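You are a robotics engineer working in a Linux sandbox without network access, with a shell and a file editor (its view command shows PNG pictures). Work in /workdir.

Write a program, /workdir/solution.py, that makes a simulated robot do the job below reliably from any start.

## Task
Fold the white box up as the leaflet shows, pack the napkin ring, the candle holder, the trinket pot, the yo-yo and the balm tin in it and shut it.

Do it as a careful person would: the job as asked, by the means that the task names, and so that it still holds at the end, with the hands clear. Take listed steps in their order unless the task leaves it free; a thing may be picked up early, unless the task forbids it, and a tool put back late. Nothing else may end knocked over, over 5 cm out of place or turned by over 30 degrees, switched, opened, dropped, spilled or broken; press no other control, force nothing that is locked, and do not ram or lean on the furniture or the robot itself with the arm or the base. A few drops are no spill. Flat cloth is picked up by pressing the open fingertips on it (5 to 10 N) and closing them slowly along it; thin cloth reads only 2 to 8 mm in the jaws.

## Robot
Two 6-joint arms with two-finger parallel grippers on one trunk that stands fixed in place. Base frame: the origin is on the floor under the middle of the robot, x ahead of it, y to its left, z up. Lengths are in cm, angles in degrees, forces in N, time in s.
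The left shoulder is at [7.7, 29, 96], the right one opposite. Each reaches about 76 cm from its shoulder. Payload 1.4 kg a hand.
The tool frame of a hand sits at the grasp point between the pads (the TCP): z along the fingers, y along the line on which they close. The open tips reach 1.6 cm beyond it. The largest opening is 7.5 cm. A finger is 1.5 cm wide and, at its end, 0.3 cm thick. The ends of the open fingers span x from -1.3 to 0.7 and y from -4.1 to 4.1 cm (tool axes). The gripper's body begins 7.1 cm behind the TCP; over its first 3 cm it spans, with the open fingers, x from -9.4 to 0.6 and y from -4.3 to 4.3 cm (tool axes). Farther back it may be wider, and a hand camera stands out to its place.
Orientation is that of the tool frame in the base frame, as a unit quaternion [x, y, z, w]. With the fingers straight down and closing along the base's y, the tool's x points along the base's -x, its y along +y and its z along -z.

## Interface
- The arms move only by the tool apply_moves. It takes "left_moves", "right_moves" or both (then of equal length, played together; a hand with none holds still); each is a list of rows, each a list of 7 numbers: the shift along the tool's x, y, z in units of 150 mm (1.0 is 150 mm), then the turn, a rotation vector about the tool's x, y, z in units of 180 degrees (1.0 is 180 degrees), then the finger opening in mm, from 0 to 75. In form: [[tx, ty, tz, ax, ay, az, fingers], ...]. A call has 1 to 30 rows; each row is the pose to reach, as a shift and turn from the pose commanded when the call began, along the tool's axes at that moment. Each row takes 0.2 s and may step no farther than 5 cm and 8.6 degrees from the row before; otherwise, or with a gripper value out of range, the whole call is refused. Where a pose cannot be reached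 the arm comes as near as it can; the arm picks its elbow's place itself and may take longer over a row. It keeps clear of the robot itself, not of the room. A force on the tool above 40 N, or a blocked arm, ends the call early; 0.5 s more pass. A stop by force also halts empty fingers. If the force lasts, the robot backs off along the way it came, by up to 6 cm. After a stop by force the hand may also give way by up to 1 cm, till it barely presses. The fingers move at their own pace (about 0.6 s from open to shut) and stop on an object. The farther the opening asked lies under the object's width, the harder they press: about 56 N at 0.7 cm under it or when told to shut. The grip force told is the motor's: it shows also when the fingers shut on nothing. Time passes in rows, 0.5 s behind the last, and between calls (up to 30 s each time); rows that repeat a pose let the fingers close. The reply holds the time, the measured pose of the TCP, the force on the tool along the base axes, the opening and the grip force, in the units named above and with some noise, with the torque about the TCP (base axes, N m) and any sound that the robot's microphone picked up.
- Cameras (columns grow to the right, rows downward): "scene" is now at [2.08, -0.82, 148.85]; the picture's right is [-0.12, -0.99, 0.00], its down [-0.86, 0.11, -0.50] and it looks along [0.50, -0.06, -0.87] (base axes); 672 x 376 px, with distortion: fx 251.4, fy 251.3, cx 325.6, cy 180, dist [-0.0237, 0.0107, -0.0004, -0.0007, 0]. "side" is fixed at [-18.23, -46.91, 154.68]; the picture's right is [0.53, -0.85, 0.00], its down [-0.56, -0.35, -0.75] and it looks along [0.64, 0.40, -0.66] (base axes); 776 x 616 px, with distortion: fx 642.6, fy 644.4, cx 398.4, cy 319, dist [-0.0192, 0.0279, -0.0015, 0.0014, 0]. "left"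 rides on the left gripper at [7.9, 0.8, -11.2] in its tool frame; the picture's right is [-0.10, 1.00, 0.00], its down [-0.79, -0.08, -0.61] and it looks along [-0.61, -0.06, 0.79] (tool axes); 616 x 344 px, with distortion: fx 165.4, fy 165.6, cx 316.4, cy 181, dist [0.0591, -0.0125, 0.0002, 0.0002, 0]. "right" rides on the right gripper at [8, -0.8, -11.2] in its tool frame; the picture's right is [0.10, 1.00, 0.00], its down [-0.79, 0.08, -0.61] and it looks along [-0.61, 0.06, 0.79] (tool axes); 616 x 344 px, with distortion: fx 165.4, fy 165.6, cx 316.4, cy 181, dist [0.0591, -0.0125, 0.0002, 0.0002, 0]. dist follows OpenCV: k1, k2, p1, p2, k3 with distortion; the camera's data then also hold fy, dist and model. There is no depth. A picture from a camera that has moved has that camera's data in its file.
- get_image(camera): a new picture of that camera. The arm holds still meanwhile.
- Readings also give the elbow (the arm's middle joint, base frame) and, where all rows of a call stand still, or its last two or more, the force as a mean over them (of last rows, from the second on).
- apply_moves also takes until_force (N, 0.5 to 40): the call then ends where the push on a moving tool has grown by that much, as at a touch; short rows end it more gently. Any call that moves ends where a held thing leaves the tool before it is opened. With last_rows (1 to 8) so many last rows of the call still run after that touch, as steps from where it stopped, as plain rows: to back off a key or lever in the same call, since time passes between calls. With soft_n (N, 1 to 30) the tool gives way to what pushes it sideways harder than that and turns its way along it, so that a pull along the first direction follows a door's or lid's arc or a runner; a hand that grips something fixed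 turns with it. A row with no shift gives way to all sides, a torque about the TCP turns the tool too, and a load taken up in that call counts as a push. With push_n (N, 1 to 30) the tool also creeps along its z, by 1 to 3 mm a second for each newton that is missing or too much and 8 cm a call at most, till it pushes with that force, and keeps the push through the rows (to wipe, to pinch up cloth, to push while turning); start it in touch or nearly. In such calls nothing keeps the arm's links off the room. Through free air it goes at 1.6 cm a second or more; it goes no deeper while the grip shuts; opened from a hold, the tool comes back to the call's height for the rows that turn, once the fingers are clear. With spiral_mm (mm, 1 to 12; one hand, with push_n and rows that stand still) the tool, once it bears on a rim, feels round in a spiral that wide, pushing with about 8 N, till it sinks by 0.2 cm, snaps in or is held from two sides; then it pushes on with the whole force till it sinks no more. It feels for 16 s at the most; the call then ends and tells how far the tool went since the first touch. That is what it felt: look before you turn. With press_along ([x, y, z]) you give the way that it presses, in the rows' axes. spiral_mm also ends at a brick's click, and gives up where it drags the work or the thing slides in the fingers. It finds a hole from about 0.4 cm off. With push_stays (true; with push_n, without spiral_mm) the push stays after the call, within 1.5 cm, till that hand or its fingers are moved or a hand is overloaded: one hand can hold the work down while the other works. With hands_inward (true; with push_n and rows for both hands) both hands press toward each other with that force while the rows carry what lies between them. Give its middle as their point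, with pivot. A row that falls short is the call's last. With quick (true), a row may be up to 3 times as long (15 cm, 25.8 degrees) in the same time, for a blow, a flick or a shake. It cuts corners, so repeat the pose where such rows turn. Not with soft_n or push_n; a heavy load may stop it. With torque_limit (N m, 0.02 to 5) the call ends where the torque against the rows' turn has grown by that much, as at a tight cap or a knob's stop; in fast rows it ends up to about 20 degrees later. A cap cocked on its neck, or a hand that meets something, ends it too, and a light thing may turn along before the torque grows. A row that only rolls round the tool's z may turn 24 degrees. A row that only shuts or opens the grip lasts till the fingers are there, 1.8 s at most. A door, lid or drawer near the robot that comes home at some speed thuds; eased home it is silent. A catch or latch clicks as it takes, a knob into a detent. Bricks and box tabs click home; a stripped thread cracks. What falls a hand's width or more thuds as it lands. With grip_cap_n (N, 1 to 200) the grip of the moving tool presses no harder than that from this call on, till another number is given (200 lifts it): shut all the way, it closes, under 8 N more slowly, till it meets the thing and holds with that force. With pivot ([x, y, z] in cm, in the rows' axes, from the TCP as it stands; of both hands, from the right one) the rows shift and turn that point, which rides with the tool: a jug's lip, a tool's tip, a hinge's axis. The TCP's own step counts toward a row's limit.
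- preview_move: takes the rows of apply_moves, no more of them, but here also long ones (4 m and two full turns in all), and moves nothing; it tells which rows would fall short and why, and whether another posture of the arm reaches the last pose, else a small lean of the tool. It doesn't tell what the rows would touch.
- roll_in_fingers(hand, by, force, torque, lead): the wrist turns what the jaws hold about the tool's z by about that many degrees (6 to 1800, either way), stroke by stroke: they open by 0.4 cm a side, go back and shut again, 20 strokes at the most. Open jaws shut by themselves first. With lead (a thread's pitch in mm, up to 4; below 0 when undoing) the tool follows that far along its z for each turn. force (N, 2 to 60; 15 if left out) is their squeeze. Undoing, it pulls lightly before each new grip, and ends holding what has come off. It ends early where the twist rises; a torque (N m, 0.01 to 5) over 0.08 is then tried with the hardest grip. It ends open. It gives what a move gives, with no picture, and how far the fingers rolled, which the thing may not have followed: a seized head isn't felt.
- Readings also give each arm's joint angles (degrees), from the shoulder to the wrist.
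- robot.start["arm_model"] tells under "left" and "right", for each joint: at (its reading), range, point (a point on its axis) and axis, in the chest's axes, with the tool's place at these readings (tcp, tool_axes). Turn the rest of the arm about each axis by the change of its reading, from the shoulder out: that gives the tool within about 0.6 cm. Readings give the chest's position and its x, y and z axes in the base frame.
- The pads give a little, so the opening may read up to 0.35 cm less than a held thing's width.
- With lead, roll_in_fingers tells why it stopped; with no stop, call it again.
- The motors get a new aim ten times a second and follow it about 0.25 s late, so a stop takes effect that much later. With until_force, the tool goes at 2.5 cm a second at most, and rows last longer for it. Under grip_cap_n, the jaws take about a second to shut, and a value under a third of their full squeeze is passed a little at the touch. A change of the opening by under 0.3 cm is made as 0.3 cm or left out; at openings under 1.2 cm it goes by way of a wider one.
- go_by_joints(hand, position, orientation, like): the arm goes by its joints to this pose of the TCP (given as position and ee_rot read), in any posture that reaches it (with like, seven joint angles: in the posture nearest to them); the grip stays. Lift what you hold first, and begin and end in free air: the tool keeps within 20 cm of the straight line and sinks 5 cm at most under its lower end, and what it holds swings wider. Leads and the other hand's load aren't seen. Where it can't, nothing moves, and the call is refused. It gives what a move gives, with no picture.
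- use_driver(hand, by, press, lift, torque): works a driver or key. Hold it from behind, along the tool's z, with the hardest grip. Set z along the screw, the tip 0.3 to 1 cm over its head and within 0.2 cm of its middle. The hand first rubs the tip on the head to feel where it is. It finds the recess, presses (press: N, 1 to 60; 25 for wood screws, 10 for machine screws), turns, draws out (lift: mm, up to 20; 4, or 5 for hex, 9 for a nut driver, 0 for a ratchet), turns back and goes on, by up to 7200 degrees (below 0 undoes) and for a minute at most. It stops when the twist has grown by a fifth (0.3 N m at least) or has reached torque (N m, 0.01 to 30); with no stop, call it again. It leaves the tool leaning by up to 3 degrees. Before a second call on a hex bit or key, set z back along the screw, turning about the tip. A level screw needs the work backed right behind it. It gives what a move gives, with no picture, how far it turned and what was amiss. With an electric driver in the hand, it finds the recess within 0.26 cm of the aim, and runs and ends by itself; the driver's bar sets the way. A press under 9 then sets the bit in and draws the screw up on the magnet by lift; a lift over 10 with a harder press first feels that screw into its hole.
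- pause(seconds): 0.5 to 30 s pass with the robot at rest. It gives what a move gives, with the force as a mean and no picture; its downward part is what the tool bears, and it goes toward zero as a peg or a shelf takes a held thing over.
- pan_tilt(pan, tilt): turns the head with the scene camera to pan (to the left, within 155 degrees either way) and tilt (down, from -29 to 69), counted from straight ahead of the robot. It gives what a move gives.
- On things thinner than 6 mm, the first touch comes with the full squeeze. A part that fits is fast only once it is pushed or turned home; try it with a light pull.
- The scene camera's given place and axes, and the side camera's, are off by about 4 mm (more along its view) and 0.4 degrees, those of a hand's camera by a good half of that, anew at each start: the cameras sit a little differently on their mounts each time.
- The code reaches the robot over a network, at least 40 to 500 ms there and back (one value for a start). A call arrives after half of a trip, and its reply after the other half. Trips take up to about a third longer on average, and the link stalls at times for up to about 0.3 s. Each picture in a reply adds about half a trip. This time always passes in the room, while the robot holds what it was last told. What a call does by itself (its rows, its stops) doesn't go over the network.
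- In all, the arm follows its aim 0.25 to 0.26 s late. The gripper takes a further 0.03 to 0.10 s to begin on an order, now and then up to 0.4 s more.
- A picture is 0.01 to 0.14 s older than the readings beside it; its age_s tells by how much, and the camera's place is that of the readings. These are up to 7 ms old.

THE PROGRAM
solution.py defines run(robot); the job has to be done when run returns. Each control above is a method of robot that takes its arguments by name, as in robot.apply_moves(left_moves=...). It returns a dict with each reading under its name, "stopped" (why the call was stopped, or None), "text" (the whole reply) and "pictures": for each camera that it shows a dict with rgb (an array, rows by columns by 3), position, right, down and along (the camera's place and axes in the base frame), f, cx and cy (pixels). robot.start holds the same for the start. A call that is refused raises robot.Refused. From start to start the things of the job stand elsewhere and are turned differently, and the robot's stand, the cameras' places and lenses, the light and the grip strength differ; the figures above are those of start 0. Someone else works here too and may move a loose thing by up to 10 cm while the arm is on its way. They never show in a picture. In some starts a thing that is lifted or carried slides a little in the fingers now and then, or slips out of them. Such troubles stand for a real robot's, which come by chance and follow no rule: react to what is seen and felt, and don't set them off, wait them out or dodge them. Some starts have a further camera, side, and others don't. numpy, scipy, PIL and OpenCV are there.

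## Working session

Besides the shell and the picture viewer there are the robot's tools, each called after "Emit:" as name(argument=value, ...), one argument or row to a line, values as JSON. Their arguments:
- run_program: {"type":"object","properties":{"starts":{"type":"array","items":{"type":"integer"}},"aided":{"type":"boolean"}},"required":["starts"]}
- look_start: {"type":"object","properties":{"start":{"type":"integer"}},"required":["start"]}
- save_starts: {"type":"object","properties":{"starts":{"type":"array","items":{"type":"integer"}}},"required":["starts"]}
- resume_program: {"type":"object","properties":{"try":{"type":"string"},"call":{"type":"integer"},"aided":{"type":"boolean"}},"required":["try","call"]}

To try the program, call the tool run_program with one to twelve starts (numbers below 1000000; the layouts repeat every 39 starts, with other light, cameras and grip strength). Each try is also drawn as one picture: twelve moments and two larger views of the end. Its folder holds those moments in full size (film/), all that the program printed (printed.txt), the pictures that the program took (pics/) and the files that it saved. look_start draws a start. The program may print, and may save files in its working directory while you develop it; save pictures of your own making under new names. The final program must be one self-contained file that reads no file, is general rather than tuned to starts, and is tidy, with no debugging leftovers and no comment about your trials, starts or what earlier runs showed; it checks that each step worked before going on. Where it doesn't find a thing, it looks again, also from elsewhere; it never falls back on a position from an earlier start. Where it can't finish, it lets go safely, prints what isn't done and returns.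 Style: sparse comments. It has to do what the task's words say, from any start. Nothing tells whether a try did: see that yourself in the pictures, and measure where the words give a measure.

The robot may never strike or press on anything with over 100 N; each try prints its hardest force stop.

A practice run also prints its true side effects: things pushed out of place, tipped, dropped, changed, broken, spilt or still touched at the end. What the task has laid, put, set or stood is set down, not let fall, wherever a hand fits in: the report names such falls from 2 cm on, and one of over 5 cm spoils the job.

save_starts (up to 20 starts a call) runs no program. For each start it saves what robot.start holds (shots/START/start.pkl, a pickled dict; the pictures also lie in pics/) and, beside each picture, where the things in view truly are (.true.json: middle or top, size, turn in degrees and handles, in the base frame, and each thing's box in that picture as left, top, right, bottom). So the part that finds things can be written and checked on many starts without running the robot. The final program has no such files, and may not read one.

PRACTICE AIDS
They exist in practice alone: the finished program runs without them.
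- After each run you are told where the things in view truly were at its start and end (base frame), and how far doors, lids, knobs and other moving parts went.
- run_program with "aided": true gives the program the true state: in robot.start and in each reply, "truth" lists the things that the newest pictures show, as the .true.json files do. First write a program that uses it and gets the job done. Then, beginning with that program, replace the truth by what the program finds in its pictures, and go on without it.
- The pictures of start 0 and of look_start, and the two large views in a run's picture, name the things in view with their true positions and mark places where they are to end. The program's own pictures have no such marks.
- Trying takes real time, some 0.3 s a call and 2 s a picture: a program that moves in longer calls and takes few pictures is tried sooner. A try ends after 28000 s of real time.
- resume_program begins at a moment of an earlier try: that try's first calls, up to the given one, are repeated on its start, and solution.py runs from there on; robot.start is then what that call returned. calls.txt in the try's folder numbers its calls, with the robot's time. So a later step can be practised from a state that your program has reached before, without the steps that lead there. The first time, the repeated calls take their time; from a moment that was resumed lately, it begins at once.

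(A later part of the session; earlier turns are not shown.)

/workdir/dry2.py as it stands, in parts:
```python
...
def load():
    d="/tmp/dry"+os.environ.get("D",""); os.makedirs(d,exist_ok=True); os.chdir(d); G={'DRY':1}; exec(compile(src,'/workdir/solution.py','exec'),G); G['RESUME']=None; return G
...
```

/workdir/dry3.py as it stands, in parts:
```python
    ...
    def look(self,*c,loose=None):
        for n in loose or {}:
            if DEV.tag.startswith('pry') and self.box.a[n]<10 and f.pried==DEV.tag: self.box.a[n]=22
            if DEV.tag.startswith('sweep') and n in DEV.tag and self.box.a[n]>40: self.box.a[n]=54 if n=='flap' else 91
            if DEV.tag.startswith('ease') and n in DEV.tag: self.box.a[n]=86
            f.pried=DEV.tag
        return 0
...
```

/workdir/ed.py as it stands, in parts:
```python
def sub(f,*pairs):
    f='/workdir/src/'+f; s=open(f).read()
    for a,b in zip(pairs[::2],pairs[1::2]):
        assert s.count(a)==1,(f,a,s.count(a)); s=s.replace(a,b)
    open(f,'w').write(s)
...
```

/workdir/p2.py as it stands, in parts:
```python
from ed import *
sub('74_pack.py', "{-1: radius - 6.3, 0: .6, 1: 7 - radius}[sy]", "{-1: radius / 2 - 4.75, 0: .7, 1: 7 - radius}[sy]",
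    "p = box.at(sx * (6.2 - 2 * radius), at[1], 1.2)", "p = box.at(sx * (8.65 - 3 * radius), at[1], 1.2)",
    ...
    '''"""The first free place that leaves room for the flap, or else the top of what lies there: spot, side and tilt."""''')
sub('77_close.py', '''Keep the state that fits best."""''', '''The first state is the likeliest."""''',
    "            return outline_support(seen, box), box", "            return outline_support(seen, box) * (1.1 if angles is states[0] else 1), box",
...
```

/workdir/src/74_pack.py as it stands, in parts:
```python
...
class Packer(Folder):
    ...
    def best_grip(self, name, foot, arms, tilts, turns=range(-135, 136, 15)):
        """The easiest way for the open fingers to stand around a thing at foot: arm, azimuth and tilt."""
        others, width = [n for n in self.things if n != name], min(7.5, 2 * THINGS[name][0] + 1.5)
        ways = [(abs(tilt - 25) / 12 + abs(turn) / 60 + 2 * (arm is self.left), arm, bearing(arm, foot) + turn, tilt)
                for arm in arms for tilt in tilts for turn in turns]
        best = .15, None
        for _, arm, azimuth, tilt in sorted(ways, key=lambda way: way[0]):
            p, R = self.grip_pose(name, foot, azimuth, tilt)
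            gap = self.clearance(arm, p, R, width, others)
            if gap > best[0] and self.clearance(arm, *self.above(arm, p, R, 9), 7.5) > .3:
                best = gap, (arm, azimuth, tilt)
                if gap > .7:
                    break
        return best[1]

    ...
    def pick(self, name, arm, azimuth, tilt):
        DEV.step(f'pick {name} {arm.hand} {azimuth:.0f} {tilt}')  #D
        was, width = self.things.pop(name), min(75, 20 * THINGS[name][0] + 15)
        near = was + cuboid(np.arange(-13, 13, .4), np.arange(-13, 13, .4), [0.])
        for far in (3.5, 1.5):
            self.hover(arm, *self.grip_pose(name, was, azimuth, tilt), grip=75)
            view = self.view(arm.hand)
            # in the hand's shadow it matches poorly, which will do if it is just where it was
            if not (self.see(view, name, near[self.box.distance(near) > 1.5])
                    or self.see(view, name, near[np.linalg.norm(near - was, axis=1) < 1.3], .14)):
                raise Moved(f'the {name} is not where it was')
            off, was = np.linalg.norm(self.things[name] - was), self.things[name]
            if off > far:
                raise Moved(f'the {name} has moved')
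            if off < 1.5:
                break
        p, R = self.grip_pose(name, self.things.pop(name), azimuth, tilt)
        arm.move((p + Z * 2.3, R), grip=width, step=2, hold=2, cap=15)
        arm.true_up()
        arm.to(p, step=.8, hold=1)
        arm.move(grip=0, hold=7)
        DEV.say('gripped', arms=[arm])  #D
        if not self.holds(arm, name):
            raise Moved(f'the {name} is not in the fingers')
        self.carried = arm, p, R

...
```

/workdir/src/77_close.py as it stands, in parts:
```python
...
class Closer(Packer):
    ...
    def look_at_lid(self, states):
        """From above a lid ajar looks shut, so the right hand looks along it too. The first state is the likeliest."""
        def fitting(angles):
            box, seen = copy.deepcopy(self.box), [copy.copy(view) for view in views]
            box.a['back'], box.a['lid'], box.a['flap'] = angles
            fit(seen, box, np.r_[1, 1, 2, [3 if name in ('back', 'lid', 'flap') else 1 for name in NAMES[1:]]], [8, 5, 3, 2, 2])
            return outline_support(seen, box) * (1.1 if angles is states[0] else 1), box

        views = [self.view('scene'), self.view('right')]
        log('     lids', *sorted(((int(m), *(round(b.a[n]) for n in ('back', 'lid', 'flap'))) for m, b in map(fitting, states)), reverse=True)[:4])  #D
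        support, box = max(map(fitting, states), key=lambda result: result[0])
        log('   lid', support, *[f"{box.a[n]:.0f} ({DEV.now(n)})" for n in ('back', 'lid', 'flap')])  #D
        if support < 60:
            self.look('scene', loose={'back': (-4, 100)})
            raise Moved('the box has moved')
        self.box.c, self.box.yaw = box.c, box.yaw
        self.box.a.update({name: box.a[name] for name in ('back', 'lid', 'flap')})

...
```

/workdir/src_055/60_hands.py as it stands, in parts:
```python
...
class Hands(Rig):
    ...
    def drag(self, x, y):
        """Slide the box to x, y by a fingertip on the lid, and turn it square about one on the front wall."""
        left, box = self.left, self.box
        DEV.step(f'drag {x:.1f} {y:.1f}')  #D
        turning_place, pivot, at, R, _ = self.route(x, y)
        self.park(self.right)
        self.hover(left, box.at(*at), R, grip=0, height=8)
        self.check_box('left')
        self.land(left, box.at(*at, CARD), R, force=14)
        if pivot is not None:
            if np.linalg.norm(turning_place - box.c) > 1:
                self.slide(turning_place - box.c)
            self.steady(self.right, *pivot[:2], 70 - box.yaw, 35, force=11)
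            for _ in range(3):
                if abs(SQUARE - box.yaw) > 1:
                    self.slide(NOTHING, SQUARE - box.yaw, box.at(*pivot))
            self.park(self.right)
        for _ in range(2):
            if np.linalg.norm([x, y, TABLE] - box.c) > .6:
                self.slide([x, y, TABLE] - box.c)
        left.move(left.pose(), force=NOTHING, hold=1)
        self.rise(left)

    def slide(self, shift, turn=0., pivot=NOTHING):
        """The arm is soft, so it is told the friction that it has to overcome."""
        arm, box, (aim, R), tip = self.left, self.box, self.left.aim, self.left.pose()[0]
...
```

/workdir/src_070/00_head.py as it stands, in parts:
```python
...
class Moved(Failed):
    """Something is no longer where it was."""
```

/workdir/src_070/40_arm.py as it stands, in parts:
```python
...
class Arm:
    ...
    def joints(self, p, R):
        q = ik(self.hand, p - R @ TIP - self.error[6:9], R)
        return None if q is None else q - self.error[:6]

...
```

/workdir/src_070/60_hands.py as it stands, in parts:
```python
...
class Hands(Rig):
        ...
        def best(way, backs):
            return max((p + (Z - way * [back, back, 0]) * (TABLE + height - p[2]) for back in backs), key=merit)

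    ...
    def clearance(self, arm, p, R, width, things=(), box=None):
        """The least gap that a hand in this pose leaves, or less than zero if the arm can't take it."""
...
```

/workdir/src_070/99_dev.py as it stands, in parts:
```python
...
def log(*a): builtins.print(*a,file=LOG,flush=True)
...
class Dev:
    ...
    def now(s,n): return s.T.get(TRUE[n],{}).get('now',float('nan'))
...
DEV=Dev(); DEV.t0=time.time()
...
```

```bash
cd /workdir && cat src/70_fold.py; sed -n 100,229p src/60_hands.py
```

```text
# ---------------------------------------------------------------- folding

# name: a point on the crease, the panel's length, how far out a finger pushes it, its stiffness, how far behind it one is planted
HINGES = {'side L': ((-7.65, 0), 5.12, 4.1, .5, .4), 'side R': ((7.65, 0), 5.12, 4.1, .5, .15),
          'wing L': ((-7.2, 20.5), 4.3, 3.2, .42, .35), 'wing R': ((7.2, 20.5), 4.3, 3.2, .42, 0),
          'inner': ((0, -13.69), 5.06, 4.1, .5, .15), 'flap': ((0, 27.8), 4.25, 3.2, .42, .1)}
LEAST_PRY = {**dict.fromkeys(HINGES, 14), 'inner': 24}
EAR_AZIMUTHS = {'back ear L': (-71, -82), 'back ear R': (-75, -88), 'front ear L': (90, 90), 'front ear R': (72, 86)}


def crease_moment(stiffness, angle):
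    return stiffness * (.43 * angle + 5.7)


def ears_of(name):
    return [child for child in PANELS if PANELS[child][0] == name]


class Folder(Hands):
    """The folds. Card keeps a little over half of the angle it was bent to, so each is bent far over."""

    def outward(self, name):
        return self.box.B @ np.cross(Z, PANELS[name][2])

    def pry(self, name):
        """Pinch a flat panel between its edge and a fingertip planted behind its crease, and roll it up."""
        arm, box, (at, length, *_, inset) = self.left, self.box, HINGES[name]
        DEV.step('pry ' + name, name, *ears_of(name))  #D

        def pose(angle, width, up=0.):
            out = self.outward(name)
            A = rot(np.cross(out, Z), angle)
            return box.at(*at, CARD + up) - out * inset + A @ out * width / 2, A @ box.B @ lean(-90 if at[0] else 0)

        def plant(width):
            arm.contact = TIP - Y * np.sign(at[0] or at[1]) * width / 2

        wide = length + 1.05
        self.hover(arm, *pose(-3.5, wide), grip=10 * wide, height=7.5)
        for _ in range(7):
            self.check_box('left')
            arm.move(pose(-3.5, wide, 1), grip=10 * wide, step=2, hold=2, cap=12)
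            arm.true_up()
            arm.move(pose(-3.5, wide), step=.4)
            plant(wide)
            arm.press(26)
            arm.move(pose(-3.5, length + .15), grip=0, hold=8)
            DEV.say('shut', name, arms=[arm])  #D
            width = arm.width
            plant(width)
            for angle in (15, 30, 44):
                arm.move(pose(angle, width), turn=2.5, hold=1)
                DEV.say(angle, name, arms=[arm])  #D
                held = arm.width > length - 1.2
                if not held:
                    arm.move(pose(angle, width, 1), force=NOTHING, hold=1)
                    break
            box.a[name] = 18 + .7 * box.a[name] if held else max(box.a[name], angle / 5)
            arm.move(grip=75, force=NOTHING, hold=3)
            arm.trim, arm.contact = np.zeros(6), TIP
            arm.move(pose(angle * .7, 7.5, 2.5), pose(-3.5, 7.5, 7.2), hold=1)
            DEV.say(f'reckoned {box.a[name]:.0f}', name, arms=[arm])  #D
            if box.a[name] > LEAST_PRY[name]:
                return
            # the jaws' width has told how far from the crease the fingertip stood
            inset = np.clip(inset + np.clip(length - .15 - width, -.4, .4) * (not held), -.5, 1.1)
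        raise Failed(f'the {name} does not come up')

    def sweep(self, name, peak, hardest):
        """Push a raised panel over to peak with shut fingertips, while the other hand holds the box."""
        arm, box, (at, length, _, stiffness, _) = self.left, self.box, HINGES[name]
        DEV.step('sweep ' + name, name, *ears_of(name))  #D

        def tip(angle):
            c, s = cos_sin(angle)
            if angle <= 90:
                return crease + out * (length * c + .45) + Z * (length * (s - 1) + r)
            v = r - .3 * min(1, (angle - 90) / 20)
            return crease + out * (v * c + .45 * s) + Z * (v * s - .45 * c)

        def hand(angle):
            if name == 'flap':
                return box.B @ roll(-18, 20)
            return rot(np.cross(Z, out), np.interp(angle, [25, 40, 70], [3, 10, 18])) @ box.B @ lean(-90, 31)

        def reached():
            p = arm.pose()[0] - crease - .02 * arm.force
            x, z = p @ out, p[2]
            by_edge = np.arccos(np.clip((x - .45) / length, -1, 1))
            return np.degrees(max(by_edge, (np.arctan2(z, x) + 1) % (2 * np.pi) - 1 + np.arcsin(.45 / max(1, np.hypot(x, z)))))

        def push(angle):
            c, s = cos_sin(angle)
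            lever = np.interp(angle, [75, 95], [length * (s + .15 * c), r])
            size = extra + max(np.interp(angle - start, [0, 25], [4, 8]), 2.5 + crease_moment(stiffness, angle) / lever)
            return size * (-out if angle < 90 else Z * c - out * s)

        def aim():
            return (self.outward(name), box.at(at[0], at[1] + 2 * ('wing' in name), CARD / 2), box.a[name],
                    max(HINGES[name][2], length * (1 - cos_sin(box.a[name])[1]) + .4))

        out, crease, start, r = aim()
        self.hover(arm, tip(start) + out * 1.4, hand(start), grip=0)
        self.check_box('left', loose={name: (0, 110), **{ear: (-60, 10) for ear in ears_of(name) if box.a[ear] < -8}})
        out, crease, start, r = aim()
        if start < 8:
            return
        arm.move((tip(start) + out * 1.4 + Z * .8, hand(start)), step=2, hold=2, cap=200)
        arm.true_up()
        arm.to(tip(start) + out * 1.4, step=.6, hold=1)
        up, extra, angle, now = np.clip(arm.aim[0][2] - arm.pose()[0][2], -.5, .5) * .7, 0, start, start
        arm.to(tip(start) + Z * up, step=.5, force=-out * 2)
        for _ in range(30):
            angle = min(max(angle + 13, now + 5), max(angle + 4, now + 25), peak)
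            arm.move((tip(angle) + Z * up, hand(angle)), step=.35, turn=3, force=push(angle), hold=1)
            now = reached()
            DEV.say(f'{angle:.0f} est {now:.0f} f {np.linalg.norm(arm.force):.1f}', name, arms=[arm])  #D
            if now > peak - (3 if angle < 170 else 10) or np.linalg.norm(arm.force) > hardest:
                break
            if angle < 105:
                up = np.clip(up - .5 * (arm.pose()[0] - tip(angle))[2], -.8, .8)
            if angle - now > 12 or angle == peak:
                extra += 1.5 if angle < 140 else 4
            if now - angle > 8:
                extra = max(-3, extra - 1.5)
        rest = min(95, peak * .55)
        arm.move(*((tip(a), hand(a)) for a in np.arange(angle - 8, rest, -8)), (tip(rest) + out * .6 + Z * 4, hand(rest)), force=NOTHING)
        box.a.update({name: .57 * (now - 10), **{ear: -40 for ear in ears_of(name)}})
        self.hover(arm, crease + out * 3 + box.B @ Y * 8 * (name != 'flap'), hand(25), grip=75, height=11)
        self.look('left', loose={name: (0, 110), **{ear: (-60, 10) for ear in ears_of(name)}})

    def fold_ear(self, arm, name, gap):
        """One finger swings an ear in past the side wall, then the jaws squeeze the two together."""
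        box, sx, sy = self.box, 1 if name.endswith('R') else -1, 1 if name.startswith('back') else -1
        DEV.step('ear ' + name, name, PANELS[name][0])  #D

        def hand(angle):
            return box.B @ lean(np.interp(angle, [60, 150], EAR_AZIMUTHS[name]), 44)

        def pose(angle, aside=0., up=0.):
            c, s = cos_sin(angle)
            x, y = 7.65 - 4.4 * s + c * np.interp(angle, [90, 120], [1, .2]) + aside, 7.57 + 4.4 * c + .7 * s
            width, R = np.clip(9.6 - x, 0, 7.5), hand(angle)
            z = np.interp(angle, [30, 115, 140], [1.35, 3.3, 3.5]) + up
            return box.at(sx * x, sy * y, z) + R[:, 1] * np.sign(R[0, 1]) * sx * width / 2, R, width * 10

        def pinch(width, outer=8.1, z=3.3):
            return box.at(sx * (outer - width / 2), sy * 3.77, z), hand(160), width * 10

        self.hover(arm, box.at(sx * 9, sy * 11, 1), hand(0), grip=0)
        self.check_box(arm.hand, loose={name: (-60, 110)})
        angle = box.a[name] - 22
        arm.move(pose(angle, 1.3, 5.5), pose(angle, 1.3), pose(angle), step=2, hold=1, cap=200)
        for end in (40, 100, 140):
            if end > angle:
                c, s = cos_sin(end)
                arm.move(*map(pose, np.linspace(angle, end, int((end - angle) / 8) + 2)[1:]),
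                         force=-box.B @ [sx * c, sy * s, 0] * (1 + end / 70), hold=1)
                angle = end
                DEV.say(end, name, PANELS[name][0], arms=[arm])  #D
        arm.move(*map(pinch, (4, 3.3, 2.7, 2.1, gap)), force=NOTHING, hold=3)
        DEV.say('pinch', name, PANELS[name][0], arms=[arm])  #D
        arm.move(*(pinch(*v) for v in ((2.5, 7.8), (3.5, 7.6), (4.5, 7.5), (5.5, 7.5, 3.8), (6, 7.5, 4.5), (6, 7.5, 5.5), (6, 7.5, 7.5))))
        box.a[name] = 88
        self.hover(arm, box.at(sx * 4, sy * 8, 1), hand(0), grip=75, height=11)
        self.look(arm.hand, loose={name: (-60, 110)})

    def ease_out(self, name):
        """A side wall that leans in would stand in the way of the front wall's top."""
        arm, box, sx, R = self.right, self.box, 1 if name.endswith('R') else -1, lean(80, 43)
        DEV.step('ease ' + name, name)  #D
        for far in (7.2, 7.45, 7.7):
            if box.a[name] > 89.7:
                self.hover(arm, *box.pose(sx * 5.3, -3.2, 4.3, R), grip=0, height=10.5)
                arm.move(box.pose(sx * 5.3, -3.2, 4.3, R), step=1.5, hold=2)
                arm.true_up()
                arm.to(box.at(.33 + sx * far, -3.2, 4.1), step=.5, hold=2)
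                DEV.say('out', name, arms=[arm])  #D
                arm.to(box.at(sx * 5.3, -3.2, 4.3), step=.7)
                self.look_at_sides()

    def look_at_sides(self):
        self.hover(self.right, *self.box.pose(0, -9, 0, lean(85, 40)), height=11)
        self.look('right', loose={'side L': (70, 96), 'side R': (70, 96)})

    def roll_front(self):
        """Scoop up the front wall and roll its inner half down over the ears; the jaws end up pinching both."""
        arm, box, x = self.right, self.box, -2.3
        DEV.step('front', 'front', 'rim', 'inner', 'front ear L', 'front ear R')  #D

        def pose(front, over, r, swing, width):
            R = box.B @ roll(swing, 40)
            p = box.on('inner', x, -13.69 - r, -.2, front=front, rim=over / 2, inner=over / 2)
            return p - R[:, 1] * (width / 2 + .25 * np.clip((110 - over) / 40, 0, 1)), R, width * 10

        def behind(y, z, swing=60, width=7.5):
            R = box.B @ roll(swing, 40)
            return box.at(x, y, z) + R[:, 1] * width / 2, R, width * 10

        flat = box.a['front'] < 20
        self.hover(arm, *(box.pose(x, -20.5, 0, roll(30, 40)) if flat else behind(-17, 1.8)[:2]), grip=0 if flat else 75)
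        self.check_box('right', loose={'front': (-4, 100), 'inner': (0, 125)})
        if flat:
            if box.a['inner'] < LEAST_PRY['inner'] - 2:
                raise Failed('the inner wall lies too flat')
            arm.move(box.pose(x, -20.5, 1.9, roll(30, 40)), step=2, hold=2, cap=200)
            arm.true_up()
            arm.move(box.pose(x, -20.5, 1.3, roll(30, 40)), box.pose(x, -18, 1.3, roll(30, 40)), step=.7)
            stages = [(0, 28, 3.9, 30, 0, 0), (14, 48, 3.5, 30, 0, 0), (45, 52, 3.3, 32, 2, 0), (80, 50, 3.2, 38, 5.3, 0),
                      (90, 85, 3.4, 35, 6.2, 0), (90, 110, 3.6, 25, 5.2, 0), (90, 135, 3.6, 12, 3.7, 0)]
        else:
            # once it has been rolled it stands half up, and is caught from behind
            arm.move(behind(-17, 1.8), step=2, hold=2, cap=200)
            arm.true_up()
            arm.move(behind(-11, 2), step=.8)
            arm.move(behind(-8.1, 3.4, 60, 6.3), step=.5, hold=2, cap=12, force=box.B @ Y * 6)
            arm.move(*(behind(*v) for v in np.linspace((-8.1, 3.4, 60, 6.3), (-8.1, 3, 42, 5), 7)[1:]), hold=2, force=box.B @ Y * 7)
            stages = [(90, 85, 3.4, 42, 5, 7), (90, 110, 3.6, 27, 4.7, 5), (90, 135, 3.6, 12, 3.7, 0)]
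        for a, b in zip(stages, stages[1:]):
            arm.move(*(pose(*v) for v in np.linspace(a[:5], b[:5], 6)[1:]), hold=2, cap=12, force=box.B @ Y * b[5])
            DEV.say(b, 'front', 'rim', 'inner', arms=[arm])  #D
        arm.move((*box.pose(x, -6.6, 2.8, roll(5, 40)), 37), (*box.pose(x, -7.1, 2.7, roll(2, 40)), 0),
                 box.pose(x, -7.6, 2.6, roll(0, 40)), step=.2, hold=6)
        DEV.say('shut', 'front', 'rim', 'inner', arms=[arm])  #D
        if not .5 < arm.width < 3.3:
            raise Failed('the front wall does not roll over')

    def seat_tabs(self):
        """Press on the front wall's top while the jaws ease and squeeze it, till the tabs click home."""
        left, right, box, x, R = self.left, self.right, self.box, -2.3, rot(Y, 4) @ lean(-90, 4)
        DEV.step('seat', 'front', 'rim', 'inner', 'front ear L', 'front ear R')  #D
        self.heard = ''
        right.to(box.at(x, -7.4, 2.5), grip=14, hold=5, cap=200)
        left.move(force=NOTHING, hold=1)
        left.move(*((box.at(*p), left.aim[1]) for p in ((1.2, 5.3, 5), (4, 7.5, 8.5), (7, 5, 9.5))),
                  box.pose(7, 4, 9.5, R), box.pose(5.6, -7.35, 7.2, R), hold=2)
        left.true_up()
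        left.to(box.at(5.6, -7.35, 5.6), step=.3)
        left.press(26, hold=4)
        DEV.say('press', 'front', 'rim', 'inner')  #D
        for _ in range(5):
            clicked = self.heard.count('click') >= 2
            left.press(3, hold=2)
            right.to(box.at(x, -7.6, 2.2), grip=8.5, hold=6)
            DEV.say('close', 'front', 'rim', 'inner')  #D
            left.press(30, hold=4)
            DEV.say('press', 'front', 'rim', 'inner')  #D
            right.move(grip=12.5, hold=6)
            DEV.say('ease', 'front', 'rim', 'inner')  #D
            if clicked:
                break
        left.move(force=NOTHING, hold=1)
        left.move(box.pose(5.6, -7.35, 7.5, R), box.pose(7, 4, 11, R))
        if 'click' not in self.heard:
            raise Failed('the tabs did not click')
        self.locked, self.loose = True, {}
        box.a.update({name: 90 for name in ('front', 'rim', 'inner', 'side L', 'side R', 'front ear L', 'front ear R')})
        right.move(grip=35, hold=4)
        DEV.say('open', 'front', 'rim', 'inner')  #D
        self.rise(right, 10)


            R = rot(np.cross(Z, unit(sum(ahead))), trail) @ lean(azimuth)
            digs = arm.dig(path[0], R, ahead[0]), arm.dig(path[-1], R, ahead[1])
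            holds.append((max(.3, max(digs), -.6 * min(digs)) + abs(trail) / 60 + abs(azimuth) / 900 + k / 20, at, R))
        for _, at, R in sorted(holds, key=lambda hold: hold[0]):
            gap = min(self.room.inland[self.room.cell(box.at(*at))] - 1 for box in way)
            for box, z in ((way[0], 8), *((box, CARD) for box in way[::-1])):
                if gap > best[0]:
                    gap = min(gap, self.clearance(arm, box.at(*at, z), R, 0, box=box))
            best = max(best, (gap, at, R), key=lambda hold: hold[0])
            if gap > .5:
                break
        return best

    def route(self, x, y):
        """How to slide the box to x, y: the poses till it lies square, those after that, and the corner to turn it about."""
        box, best = self.box, (-99,)
        turn = SQUARE - box.yaw if abs(SQUARE - box.yaw) > 2.5 and box.a['front'] < 20 else 0
        for aside, sx in itertools.product(sorted(range(-14, 15, 2), key=lambda a: abs(a + turn / 4)), (1, -1)):
            pivot, end = np.array([sx * 6.5, -12.2, 0]), box.put(x + aside, y, SQUARE) if turn else box
            arc = [box.put(*(end.at(*pivot) - rot(Z, yaw) @ pivot)[:2], yaw) for yaw in box.yaw + np.linspace(0, turn, 4)]
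            first = [box.put(*(box.c + (arc[0].c - box.c) * t)[:2], box.yaw) for t in (0, .33, .67)] + arc
            last = [end.put(*(end.c + ([x, y, TABLE] - end.c) * t)[:2], end.yaw) for t in (0, .5, 1)]
            gap = min(self.handhold(last, MIDDLE)[0], *(self.room.to_leaflet(b.corners()) - .5 for b in first + last))
            if turn:
                gap = min(gap, self.room.inland[self.room.cell(end.at(*pivot))] - 2,
                          *(self.clearance(self.right, end.at(*pivot), lean(70, 35), 0, box=b) for b in arc[::3]))
                for poses, spots in ((arc, LID), (first[:4], MIDDLE)):
                    gap = min(gap, self.handhold(poses, spots)[0]) if gap > best[0] else gap
            best = max(best, (gap, first, last, pivot if turn else None), key=lambda route: route[0])
            if gap > .5 or not turn:
                break
        if best[0] < -.4:
            raise Failed('there is no way to slide the box')
        return best[1:]

    def drag(self, x, y):
        """Turn the box square by a fingertip on the lid, about one on the front wall; then slide it to x, y."""
        DEV.step(f'drag {x:.1f} {y:.1f}')  #D
        first, last, pivot = self.route(x, y)
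        self.park(self.right)
        if pivot is not None:
            self.slide(*self.handhold(first[:4], MIDDLE)[1:], first[3].c, 1.5)
            self.steady(self.right, *pivot[:2], 70 - self.box.yaw, 35, force=9)
            self.slide(*self.handhold(first[3:], LID)[1:], None, .6)
            self.park(self.right)
        self.slide(*self.handhold(last, MIDDLE)[1:], last[-1].c, .6)

    def lift_off(self, arm):
        if arm.force.any():
            arm.move((arm.pose()[0] + Z * 3, arm.aim[1]), force=NOTHING, step=1)
        self.rise(arm, 8)

    def slide(self, at, R, goal, near):
        """In short strokes, as the fingertip slips at times. With no goal the box turns square about the right hand."""
        arm, box = self.left, self.box
        for _ in range(30):
            tip, pivot = arm.pose()[0] if arm.force.any() else box.at(*at), self.right.pose()[0] * FLAT
            way = goal - box.c if goal is not None else pivot + rot(Z, np.clip(SQUARE - box.yaw, -12, 12)) @ (tip - pivot) - tip
            if np.linalg.norm(way) < near:
                return self.lift_off(arm)
            if arm.force.any() and np.linalg.norm(box.local(tip)[:2] - at) < 3:
                self.stroke(tip, way * min(1, 7 / np.linalg.norm(way)))
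                made = (arm.pose()[0] - tip) * FLAT
                if goal is None:
                    turn = .85 * np.degrees(np.cross(tip - pivot, made)[2] / np.sum(((tip - pivot) * FLAT) ** 2))
                    box.c, box.yaw = pivot + rot(Z, turn) @ (box.c - pivot), box.yaw + turn
                else:
                    box.c = box.c + made * .9
                self.look('scene', 'left')
                DEV.say('after', arms=[arm])  #D
            else:
                self.lift_off(arm)
                self.hover(arm, box.at(*at), R, grip=0, height=8)
                self.check_box('left')
                self.land(arm, box.at(*at, CARD + .7 * abs(R[2, 0])), R, force=10)
        raise Failed('the box does not follow the finger')

    def stroke(self, tip, way, push=10):
        """The arm is soft, so it is told the friction that it has to overcome."""
        arm = self.left
        goal = (tip + way + unit(way) * .3) * FLAT + Z * arm.aim[0][2]
        arm.to(goal, step=.7, force=unit(way) * min(7.5, 4 + 1.5 * np.linalg.norm(way)) - Z * push, push=push, hold=2)
        for _ in range(3):
            DEV.say(f'stroke {way[:2]}', arms=[arm])  #D
            miss = (goal - arm.pose()[0]) * FLAT
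            if miss @ unit(way) < .3 or np.linalg.norm(way) > 5:
                break
            arm.to(arm.aim[0] + miss * min(1, 1.2 / np.linalg.norm(miss)), step=.5, push=push, hold=2)
        arm.to(arm.pose()[0] * FLAT + Z * goal[2], force=-Z * push, push=push, hold=1)

    def tow(self, x, y):
        """Take the box by its locked front wall and slide it to x, y."""
        arm, box, R = self.right, self.box, roll(0, 25)
        DEV.step(f'tow {x:.1f} {y:.1f}', 'front', 'rim', 'inner', 'front ear L', 'front ear R')  #D
        self.park(self.left)
        self.hover(arm, *box.pose(-2.3, -7.55, 3.6, R), grip=35, height=10)
        self.check_box('right')
        arm.move(box.pose(-2.3, -7.55, 6.5, R), step=2, hold=2, cap=200)
        arm.true_up()
        arm.move(box.pose(-2.3, -7.55, 3.6, R), step=1, hold=1)
        arm.move(grip=7, hold=6)
        DEV.say('pinched', 'front', 'rim', 'inner', arms=[arm])  #D
        for _ in range(3):
            self.look('scene')
            if np.linalg.norm([x, y, TABLE] - box.c) < .5 and abs(box.yaw) < 1.2:
                break
            turn, (p, axes) = rot(Z, -box.yaw), arm.aim
            arm.move((turn @ (p - box.c) + [x, y, TABLE], turn @ axes), step=1, turn=2, hold=2)
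            box.c, box.yaw = np.array([x, y, TABLE]), 0.
            DEV.say('towed', 'front', 'rim', 'inner', arms=[arm])  #D
        arm.move(grip=35, hold=4)
        self.rise(arm)

    def land(self, arm, p, R, force):
        arm.move((p + Z * .9, R), step=2, hold=1, cap=200)
        arm.to(p, step=.4)
        arm.press(force)

    def steady(self, arm, x, y, azimuth, tilt, force=25, z=CARD):
        """Hold the box down with shut fingertips."""
        pose = x, y, z + .7 * cos_sin(tilt)[1], lean(azimuth, tilt)
        if arm.force.any() and np.linalg.norm(arm.aim[0] - self.box.at(*pose[:3])) < 1.5:
            return
        DEV.step(f'steady {arm.hand} {x} {y}')  #D
        self.hover(arm, *self.box.pose(*pose), grip=0)
        self.check_box(arm.hand)
        self.land(arm, *self.box.pose(*pose), force=force)
        DEV.say('holds', arms=[arm])  #D
```

```bash
cd /workdir && python3 - <<'EOF'
import pickle,numpy as np
for s,a,b in ((26,216,222),(35,208,214)):
    t=pickle.load(open(f'runs/071_start{s}/tape.pkl','rb'))
    for n in range(a,b):
        name,kw,r=t[n]
        if 'left_position' in r: print(n,name,len(kw.get('left_moves',[])),r['left_position'],r['left_joint angles'],r['left_wrist_force'],r['left_width'],(r['stopped'] or '')[:30],{k:v for k,v in kw.items() if 'moves' not in k and name=='apply_moves'})
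    print()
EOF
```

```text
217 apply_moves 6 [29.04, 16.87, 76.85] [38.5, 22.7, 0.0, 131.9, 22.9, 92.7, -47.9] [0.8, 0.0, 1.9] 6.29  {'grip_cap_n': 12}
218 apply_moves 3 [28.92, 16.83, 75.76] [38.7, 24.9, 0.0, 132.1, 20.9, 92.7, -47.8] [-0.5, 1.3, 5.1] 6.29  {}
219 apply_moves 3 [28.52, 16.95, 75.52] [38.8, 25.6, 0.0, 131.9, 21.5, 92.4, -47.8] [2.9, -0.1, 26.1] 6.26  {}
220 apply_moves 9 [28.79, 16.88, 75.71] [38.6, 25.5, 0.0, 131.5, 21.9, 92.4, -47.9] [1.2, -3.1, 7.6] 5.7 stopped in row 2 (left hand):  {}
221 apply_moves 2 [28.58, 16.98, 75.81] [38.8, 25.4, 0.0, 131.4, 22.6, 92.7, -47.2] [-3.0, 0.4, 9.3] 3.89  {}

209 apply_moves 6 [28.37, 17.62, 77.06] [39.6, 20.5, 0.0, 135.2, 22.2, 94.0, -54.0] [0.2, 0.9, 1.5] 6.35  {'grip_cap_n': 12}
210 apply_moves 3 [28.2, 17.57, 75.97] [39.9, 22.7, 0.0, 135.7, 19.6, 94.0, -53.8] [0.9, 0.5, 1.6] 6.35  {}
211 apply_moves 3 [27.78, 17.72, 75.71] [40.0, 23.1, 0.0, 136.1, 19.6, 93.6, -53.7] [3.9, -2.1, 27.7] 6.29  {}
212 apply_moves 9 [28.16, 17.64, 75.87] [39.5, 23.3, 0.0, 135.0, 20.5, 93.6, -54.0] [-1.4, -2.5, 6.4] 5.0 stopped in row 6 (left hand):  {}
213 apply_moves 2 [27.97, 17.73, 75.92] [39.6, 23.1, 0.0, 135.2, 20.8, 93.5, -53.6] [-1.6, -3.5, 8.4] 4.32  {}
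```

```bash
cd /workdir && cat > p3.py <<'EOF'
from ed import *
sub('74_pack.py', '''            gap = self.clearance(arm, p, R, width, others)
            if gap > best[0] and''', '''            gap = self.clearance(arm, p, R, width, others)
            if gap > best[0]:
                gap = min(gap, arm.joints(p, R)[2] / 30 - 1)  # a stretched arm is less true
            if gap > best[0] and''',
    "for far in (3.5, 1.5):", "for _ in range(2):", "if off > far:", "if off > 3.5:")
sub('77_close.py', '''        log('     lids', *sorted(((int(m), *(round(b.a[n]) for n in ('back', 'lid', 'flap'))) for m, b in map(fitting, states)), reverse=True)[:4])  #D
        support, box = max(map(fitting, states), key=lambda result: result[0])
        log('   lid', support, *[f"{box.a[n]:.0f} ({DEV.now(n)})" for n in ('back', 'lid', 'flap')])  #D
        if support < 60:
            self.look('scene', loose={'back': (-4, 100)})
            raise Moved('the box has moved')
        self.box.c, self.box.yaw = box.c, box.yaw
''', '''        for _ in range(2):
            support, box = max(map(fitting, states), key=lambda result: result[0])
            log('   lid', support, *[f"{box.a[n]:.0f} ({DEV.now(n)})" for n in ('back', 'lid', 'flap')])  #D
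            if support < 60:
                self.look('scene', loose={'back': (-4, 100)})
                raise Moved('the box has moved')
            self.box.c, self.box.yaw = box.c, box.yaw
''')
EOF
python3 p3.py && ./build.sh && timeout 570 python3 dry3.py 34 38 30 25 2>&1 | tail -5; grep -E '== (pick|shift)' /tmp/dry/log.txt | head; cat dry3.py | head -60
```

```text
34 dry ok, t= 962 shifts 3 drags 1
38 dry ok, t= 963 shifts 1 drags 1
30 dry ok, t= 1003 shifts 3 drags 1
25 dry ok, t= 983 shifts 2 drags 1
== pick trinket pot right 61 22 #15 t=41 real=0
== shift trinket pot to [28.5 -9.5] #19 t=51 real=0
== pick yo-yo right 34 22 #26 t=62 real=1
== shift yo-yo to [44.5 -8. ] #30 t=70 real=1
== pick balm tin right 18 33 #267 t=553 real=2
== pick yo-yo right 30 33 #280 t=580 real=2
== pick candle holder right -59 21 #293 t=607 real=3
== pick napkin ring right 18 21 #306 t=640 real=3
== pick trinket pot right 72 27 #319 t=668 real=3
# dry run of the whole job with vision stubbed; prints clearances per step
import sys,pickle,os,copy,numpy as np
from scipy.spatial import cKDTree
from dry2 import Fake,load,tr
Ls=pickle.load(open('/workdir/layouts.pkl','rb'))
SELF=[(0,.8,.3,5),(1,8.2,7.1,2.9),(2,1.5,.5,3),(3,-3.5,-5.8,6.7),(3,8.8,-12,1),(0,-23.8,1.6,9.3),(0,-5.5,-.7,4),(1,5.8,6.7,3.1),(2,-4.5,-2.4,3.6)]
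SR=np.array([v[3] for v in SELF]); SK=np.array([v[0]==3 for v in SELF])
def one(s,only=None,quiet=False):
    G=load(); g=type('g',(),G); f=Fake(s); l=Ls[s]; Rig=G['Rig']; DEV=G['DEV']; rot=G['rot']; X,Y,Z=np.eye(3); TH=G['THINGS']
    def find(self,*a): self.box.c[:2]=l['box'][:2]; self.box.yaw=l['box'][2]; return True
    def room(self,view,box):
        self.xs,self.ys=np.arange(10,90,.5),np.arange(-55,60,.5); grid=np.stack(np.meshgrid(self.xs,self.ys,[74.],indexing='ij'),-1)[:,:,0]
        x,y,a=l['leaf']; over=np.maximum(0,abs(self.ys-y)-20.6); self.far=np.minimum(90,x-(self.ys-y)*np.tan(np.radians(a))+over*5)
        top=(grid[...,0]>max(21,min(l['front'],l['box'][0]-11)))&(grid[...,1]>max(-41,l['right']))&(grid[...,0]<self.far); self.right=l['right']
        self.inland=G['distance_transform_edt'](top)/2; self.feet=grid[top&(grid[...,1]<40)]
    def look(self,*c,loose=None):
        for n in loose or {}:
            if DEV.tag.startswith('pry') and self.box.a[n]<10 and f.pried==DEV.tag: self.box.a[n]=22
            if DEV.tag.startswith('sweep') and n in DEV.tag and self.box.a[n]>40: self.box.a[n]=54 if n=='flap' else 91
            if DEV.tag.startswith('ease') and n in DEV.tag: self.box.a[n]=86
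            f.pried=DEV.tag
        return 0
    def see(self,view,name,feet,*_): self.things[name]=np.r_[l['items'][name],74.] if name not in f.was else feet[np.linalg.norm(feet-np.r_[f.was[name]],axis=1).argmin()]; f.seen.add(name); return True
    f.seen=set(); f.was={}; _pick=G['Packer'].pick
    def pick(self,name,*a): f.was[name]=self.things[name]; _pick(self,name,*a)
    _shift=G['Packer'].shift
    def shift(self,name,*a):
        r=_shift(self,name,*a); f.was[name]=self.things[name]; return r
    G['Packer'].shift=shift
    G['Packer'].pick=pick
    def inside(self,name):
        self.hover(self.right,*self.box.pose(0,0,0,G['lean'](90,29)),grip=75,height=11); sx,sy,_=G['BERTHS'][list(TH).index(name)]; self.packed[name]=np.array([3.9*sx,4.2*sy,.3]); return True
    G['Packer'].look_inside=inside
    OFF=eval(os.environ.get('OFF','None')); _drag=G['Hands'].drag
    def drag(self,*a):
        _drag(self,*a)
        if OFF: self.box.c=self.box.c+[OFF[0],OFF[1],0]; self.box.yaw=OFF[2]
    G['Hands'].drag=drag
    G['Hands'].stroke=lambda self,tip,way:self.left.to(self.left.aim[0]+way*[1,1,0],step=.7)
    G['Closer'].find_lid=lambda *a:0; G['Closer'].look_at_lid=lambda self,states:self.box.a.update(back=90,lid=58)
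    f.pried=0; Rig.find_box=find; Rig.sight=lambda *a:1; Rig.look=look; Rig.view=lambda *a:0; G['Room'].__init__=room; G['Packer'].see=see; G['Packer'].holds=lambda *a:True
    def spheres(h,q):
        p,R,J,_=G['chain'](h,q); sg=G['SIDE'][h]; A=rot(Z,-sg*q[0])@rot(Y,q[1]+q[2]-90); W=A@rot(Y,q[3]); V=W@rot(Z,sg*(q[4]-90))
        F=[(A,J[3]),(W,J[3]),(V,J[4]),(R,p)]; return np.array([F[k][1]+F[k][0]@[x,0,z] for k,x,z,r in SELF])
    OUT={}
    def hook(r,kw):
        j=DEV.rig; tag=DEV.tag
        for h in G['SIDE']:
            if h+'_moves' in kw and kw[h+'_moves'][-1][6]==0 and tag.startswith(('pry','lift')): r[h+'_width']=5.2 if tag[0]=='p' else .3
        if tag=='front' and kw['right_moves'][-1][6]==0: r['right_width']=1.2
        if tag=='seat': r['heard']='click, click' if j.right.grip==12.5 else ''
        if j.room is None or only is None or not tag.startswith(only): return
        o=OUT.setdefault(tag,{}); n=len(next(iter(DEV.chunk.values())))
        def note(k,d,w=''):
            if d<o.get(k,(99,))[0]: o[k]=(round(float(d),1),w)
        for i in range(n-1,-1,-2):
            P={};S={}
            for a in j.arms:
                q,w=(DEV.chunk[a.hand][i][7:],DEV.chunk[a.hand][i][6]/10) if a.hand in DEV.chunk else (a.q,a.grip/10)
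                parts=a.parts(q,w); P[a.hand]=np.concatenate(parts[:6]); S[a.hand]=spheres(a.hand,q); H=P[a.hand]
```

Emit:
run_program(
  starts=[73,54,47,83,41,42,45,46,60,61,63,51],
  aided=true,
)

```text
start 73: the program ran to its end; ended at 843 s after 485 calls; force stops 1, the hardest at 40 N; side effects: gift box is still touched; gift box right side is still touched; picture: runs/072_start73/film.png
truly, at the start (base frame, cm): white box middle [44.3, 30.8, 74.1], turned -1.0 degrees; napkin ring middle [28.8, -3.5, 75.0], turned -80.0 degrees; white box inside top [44.3, 31.0, 74.3], turned -1.0 degrees; candle holder middle [41.5, 3.2, 75.0], turned 162.0 degrees; trinket pot middle [43.5, -12.8, 75.1], turned -63.0 degrees; yo-yo middle [54.7, -2.9, 75.1], turned 76.0 degrees; balm tin middle [57.2, 7.7, 74.9], turned 5.0 degrees; white box left front ear middle [33.8, 20.5, 74.1], turned to -0.0 degrees (shut 90.0, open 0.0); white box left side middle [34.1, 31.0, 74.1], turned to -0.0 degrees (shut 90.0, open 0.0); white box front wall middle [44.0, 20.3, 74.1], turned to -0.0 degrees (shut 90.0, open 0.0); white box wall top middle [43.9, 17.4, 74.1], turned to -0.0 degrees (shut 90.0, open 0.0); white box inner wall middle [43.9, 14.6, 74.1], turned to -0.0 degrees (shut 90.0, open 0.0); white box left back ear middle [34.3, 41.5, 74.1], turned to 0.0 degrees (shut 90.0, open 0.0); white box right front ear middle [54.2, 20.0, 74.1], turned to -0.0 degrees (shut 90.0, open 0.0); white box back wall middle [44.5, 41.3, 74.1], turned to -0.0 degrees (shut 90.0, open 0.0); white box right side middle [54.5, 30.5, 74.1], turned to -0.0 degrees (shut 90.0, open 0.0)
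truly, at the end (base frame, cm): white box middle [38.1, 20.1, 74.1], turned 0.0 degrees; napkin ring middle [28.6, -6.3, 75.0], turned -54.0 degrees; white box inside top [38.1, 20.2, 74.3], turned 0.0 degrees; candle holder middle [39.0, -5.4, 75.0], turned 156.0 degrees; trinket pot middle [43.5, -12.8, 75.1], turned -63.0 degrees; yo-yo middle [51.2, -5.9, 75.1], turned 75.0 degrees; balm tin middle [34.0, -13.9, 74.9], turned -29.0 degrees; white box right side middle [43.8, 20.1, 75.9], turned to 137.4 degrees (shut 90.0, open 0.0); white box left side middle [30.1, 20.1, 76.7], turned to 83.8 degrees (shut 90.0, open 0.0); white box front wall middle [38.0, 9.6, 74.2], turned to 0.2 degrees (shut 90.0, open 0.0); white box left front ear middle [28.6, 10.0, 76.5], turned to -30.5 degrees (shut 90.0, open 0.0); white box right back ear middle [44.0, 30.5, 76.1], turned to -5.4 degrees (shut 90.0, open 0.0); white box wall top middle [38.0, 6.7, 74.2], turned to -0.1 degrees (shut 90.0, open 0.0); white box right front ear middle [44.0, 9.6, 76.1], turned to -5.4 degrees (shut 90.0, open 0.0); white box back wall middle [38.1, 30.5, 74.1], turned to 0.1 degrees (shut 90.0, open 0.0); white box inner wall middle [38.0, 4.2, 75.4], turned to 28.4 degrees (shut 90.0, open 0.0)
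truly, parts that move: white box left front ear turns from 90 (shut) to 0 (open) degrees: -0 at the start, -65.8 to 0.3 on the way, -30.5 at the end; white box left side turns from 90 (shut) to 0 (open) degrees: -0 at the start, -0 to 157.3 on the way, 83.8 at the end; white box front wall turns from 90 (shut) to 0 (open) degrees: -0 at the start, -0.3 to 1.1 on the way, 0.2 at the end; white box wall top turns from 90 (shut) to 0 (open) degrees: -0 at the start, -1.1 to 4.8 on the way, -0.1 at the end; white box inner wall turns from 90 (shut) to 0 (open) degrees: -0 at the start, -0 to 63.2 on the way, 28.4 at the end; white box left back ear turns from 90 (shut) to 0 (open) degrees: 0 at the start, -65.7 to 0.4 on the way, -30.5 at the end; white box right front ear turns from 90 (shut) to 0 (open) degrees: -0 at the start, -7.3 to 0.1 on the way, -5.4 at the end; white box back wall turns from 90 (shut) to 0 (open) degrees: -0 at the start, -0 to 0.2 on the way, 0.1 at the end
CRASH

start 54: the program ran to its end; ended at 1642 s after 973 calls; force stops 0; side effects: none; picture: runs/072_start54/film.png
truly, at the start (base frame, cm): white box middle [37.4, 23.1, 74.1], turned 3.0 degrees; napkin ring middle [21.6, -7.1, 75.0], turned 51.0 degrees; white box inside top [37.4, 23.2, 74.3], turned 3.0 degrees; candle holder middle [20.7, -24.4, 75.0], turned -140.0 degrees; trinket pot middle [50.8, -7.1, 75.1], turned 106.0 degrees; yo-yo middle [32.3, -2.0, 75.1], turned -125.0 degrees; balm tin middle [34.9, -18.7, 74.9], turned -163.0 degrees; white box left front ear middle [27.7, 12.0, 74.1], turned to -0.0 degrees (shut 90.0, open 0.0); white box front wall middle [37.9, 12.6, 74.1], turned to -0.0 degrees (shut 90.0, open 0.0); white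 box wall top middle [38.1, 9.7, 74.1], turned to -0.0 degrees (shut 90.0, open 0.0); white box left side middle [27.2, 22.5, 74.1], turned to -0.0 degrees (shut 90.0, open 0.0); white box inner wall middle [38.2, 6.9, 74.1], turned to -0.0 degrees (shut 90.0, open 0.0); white box right front ear middle [48.1, 13.1, 74.1], turned to -0.0 degrees (shut 90.0, open 0.0); white box left back ear middle [26.6, 32.9, 74.1], turned to 0.0 degrees (shut 90.0, open 0.0); white box right side middle [47.6, 23.6, 74.1], turned to -0.0 degrees (shut 90.0, open 0.0); white box back wall middle [36.8, 33.5, 74.1], turned to -0.0 degrees (shut 90.0, open 0.0)
truly, at the end (base frame, cm): white box middle [35.7, -29.9, 74.1], turned -6.0 degrees; napkin ring middle [30.0, -34.0, 75.3], turned 110.0 degrees; white box inside top [35.7, -29.7, 74.3], turned -6.0 degrees; candle holder middle [39.4, -34.5, 75.3], turned -157.0 degrees; trinket pot middle [34.4, -34.5, 75.4], turned 165.0 degrees; yo-yo middle [30.7, -29.2, 75.4], turned -82.0 degrees; balm tin middle [35.6, -30.0, 75.2], turned -26.0 degrees; white box lid flap middle [37.5, -13.9, 91.3], turned to 71.5 degrees (shut 90.0, open 0.0); white box lid middle [37.4, -14.8, 83.1], turned to 47.6 degrees (shut 90.0, open 0.0); white box right lid wing middle [44.2, -17.3, 84.0], turned to 94.9 degrees (shut 90.0, open 0.0); white box left lid wing middle [30.1, -15.7, 84.0], turned to 92.0 degrees (shut 90.0, open 0.0); white box back wall middle [36.8, -19.7, 75.1], turned to 22.3 degrees (shut 90.0, open 0.0); white box right back ear middle [41.4, -22.8, 76.7], turned to 88.2 degrees (shut 90.0, open 0.0); white box left back ear middle [31.7, -21.7, 76.7], turned to 87.6 degrees (shut 90.0, open 0.0); white box right side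 middle [43.3, -30.7, 76.7], turned to 89.1 degrees (shut 90.0, open 0.0); white box left side middle [28.1, -29.0, 76.7], turned to 89.1 degrees (shut 90.0, open 0.0)
truly, parts that move: white box left front ear turns from 90 (shut) to 0 (open) degrees: -0 at the start, -64.6 to 165.4 on the way, 89.6 at the end; white box front wall turns from 90 (shut) to 0 (open) degrees: -0 at the start, -0.4 to 90.5 on the way, 89.5 at the end; white box wall top turns from 90 (shut) to 0 (open) degrees: -0 at the start, -0.5 to 91.1 on the way, 81.4 at the end; white box left side turns from 90 (shut) to 0 (open) degrees: -0 at the start, -0 to 156.8 on the way, 89.1 at the end; white box inner wall turns from 90 (shut) to 0 (open) degrees: -0 at the start, -0 to 133.9 on the way, 97.7 at the end; white box right front ear turns from 90 (shut) to 0 (open) degrees: -0 at the start, -67.4 to 168.2 on the way, 89.6 at the end; white box left back ear turns from 90 (shut) to 0 (open) degrees: 0 at the start, -64.6 to 164.7 on the way, 87.6 at the end; white box right side turns from 90 (shut) to 0 (open) degrees: -0 at the start, -0 to 158 on the way, 89.1 at the end
CRASH

start 47: the program ran to its end; ended at 1090 s after 615 calls; force stops 0; side effects: none; picture: runs/072_start47/film.png
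truly, at the start (base frame, cm): white box middle [50.2, 13.8, 74.1], turned 1.0 degrees; napkin ring middle [50.6, -25.4, 75.0], turned 22.0 degrees; white box inside top [50.2, 14.0, 74.3], turned 1.0 degrees; candle holder middle [55.2, -18.0, 75.0], turned -1.0 degrees; trinket pot middle [39.5, -21.0, 75.1], turned 137.0 degrees; yo-yo middle [33.2, -9.4, 75.1], turned 78.0 degrees; balm tin middle [48.1, -14.7, 74.9], turned 97.0 degrees; white box left side middle [40.0, 13.6, 74.1], turned to -0.0 degrees (shut 90.0, open 0.0); white box left front ear middle [40.2, 3.1, 74.1], turned to -0.0 degrees (shut 90.0, open 0.0); white box left back ear middle [39.8, 24.0, 74.1], turned to 0.0 degrees (shut 90.0, open 0.0); white box inner wall middle [50.5, -2.4, 74.1], turned to -0.0 degrees (shut 90.0, open 0.0); white box wall top middle [50.5, 0.4, 74.1], turned to -0.0 degrees (shut 90.0, open 0.0); white box front wall middle [50.4, 3.3, 74.1], turned to -0.0 degrees (shut 90.0, open 0.0); white box back wall middle [50.0, 24.3, 74.1], turned to -0.0 degrees (shut 90.0, open 0.0); white box left lid wing middle [40.7, 34.4, 74.1], turned to 0.0 degrees (shut 90.0, open 0.0); white box right front ear middle [60.6, 3.5, 74.1], turned to -0.0 degrees (shut 90.0, open 0.0)
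truly, at the end (base frame, cm): white box middle [39.6, -1.8, 74.1], turned -1.0 degrees; napkin ring middle [35.7, -5.2, 75.3], turned 97.0 degrees; white box inside top [39.6, -1.7, 74.3], turned -1.0 degrees; candle holder middle [43.1, -5.4, 75.3], turned 86.0 degrees; trinket pot middle [39.9, -0.5, 75.4], turned -150.0 degrees; yo-yo middle [36.2, 2.7, 75.4], turned 106.0 degrees; balm tin middle [43.2, 3.1, 75.2], turned 165.0 degrees; white box wall top middle [39.5, -9.4, 79.3], turned to 85.7 degrees (shut 90.0, open 0.0); white box left front ear middle [34.7, -9.3, 76.7], turned to 89.6 degrees (shut 90.0, open 0.0); white box front wall middle [39.4, -9.8, 76.7], turned to 89.4 degrees (shut 90.0, open 0.0); white box inner wall middle [39.5, -9.0, 76.8], turned to 93.5 degrees (shut 90.0, open 0.0); white box lid flap middle [39.5, -8.6, 77.0], turned to 86.7 degrees (shut 90.0, open 0.0)
truly, parts that move: white box left side turns from 90 (shut) to 0 (open) degrees: -0 at the start, -0 to 159.9 on the way, 89.1 at the end; white box left front ear turns from 90 (shut) to 0 (open) degrees: -0 at the start, -74.1 to 165.5 on the way, 89.6 at the end; white box left back ear turns from 90 (shut) to 0 (open) degrees: 0 at the start, -74 to 164.9 on the way, 89.5 at the end; white box inner wall turns from 90 (shut) to 0 (open) degrees: -0 at the start, -0 to 134.6 on the way, 93.5 at the end; white box wall top turns from 90 (shut) to 0 (open) degrees: -0 at the start, -1.1 to 91.1 on the way, 85.7 at the end; white box front wall turns from 90 (shut) to 0 (open) degrees: -0 at the start, -0.2 to 90.5 on the way, 89.4 at the end; white box back wall turns from 90 (shut) to 0 (open) degrees: -0 at the start, -0.2 to 90.5 on the way, 87.6 at the end; white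 box left lid wing turns from 90 (shut) to 0 (open) degrees: 0 at the start, 0 to 172 on the way, 94.9 at the end
The box is folded, packed and shut.

start 83: the program ran to its end; ended at 1052 s after 682 calls; force stops 0; side effects: none; picture: runs/072_start83/film.png
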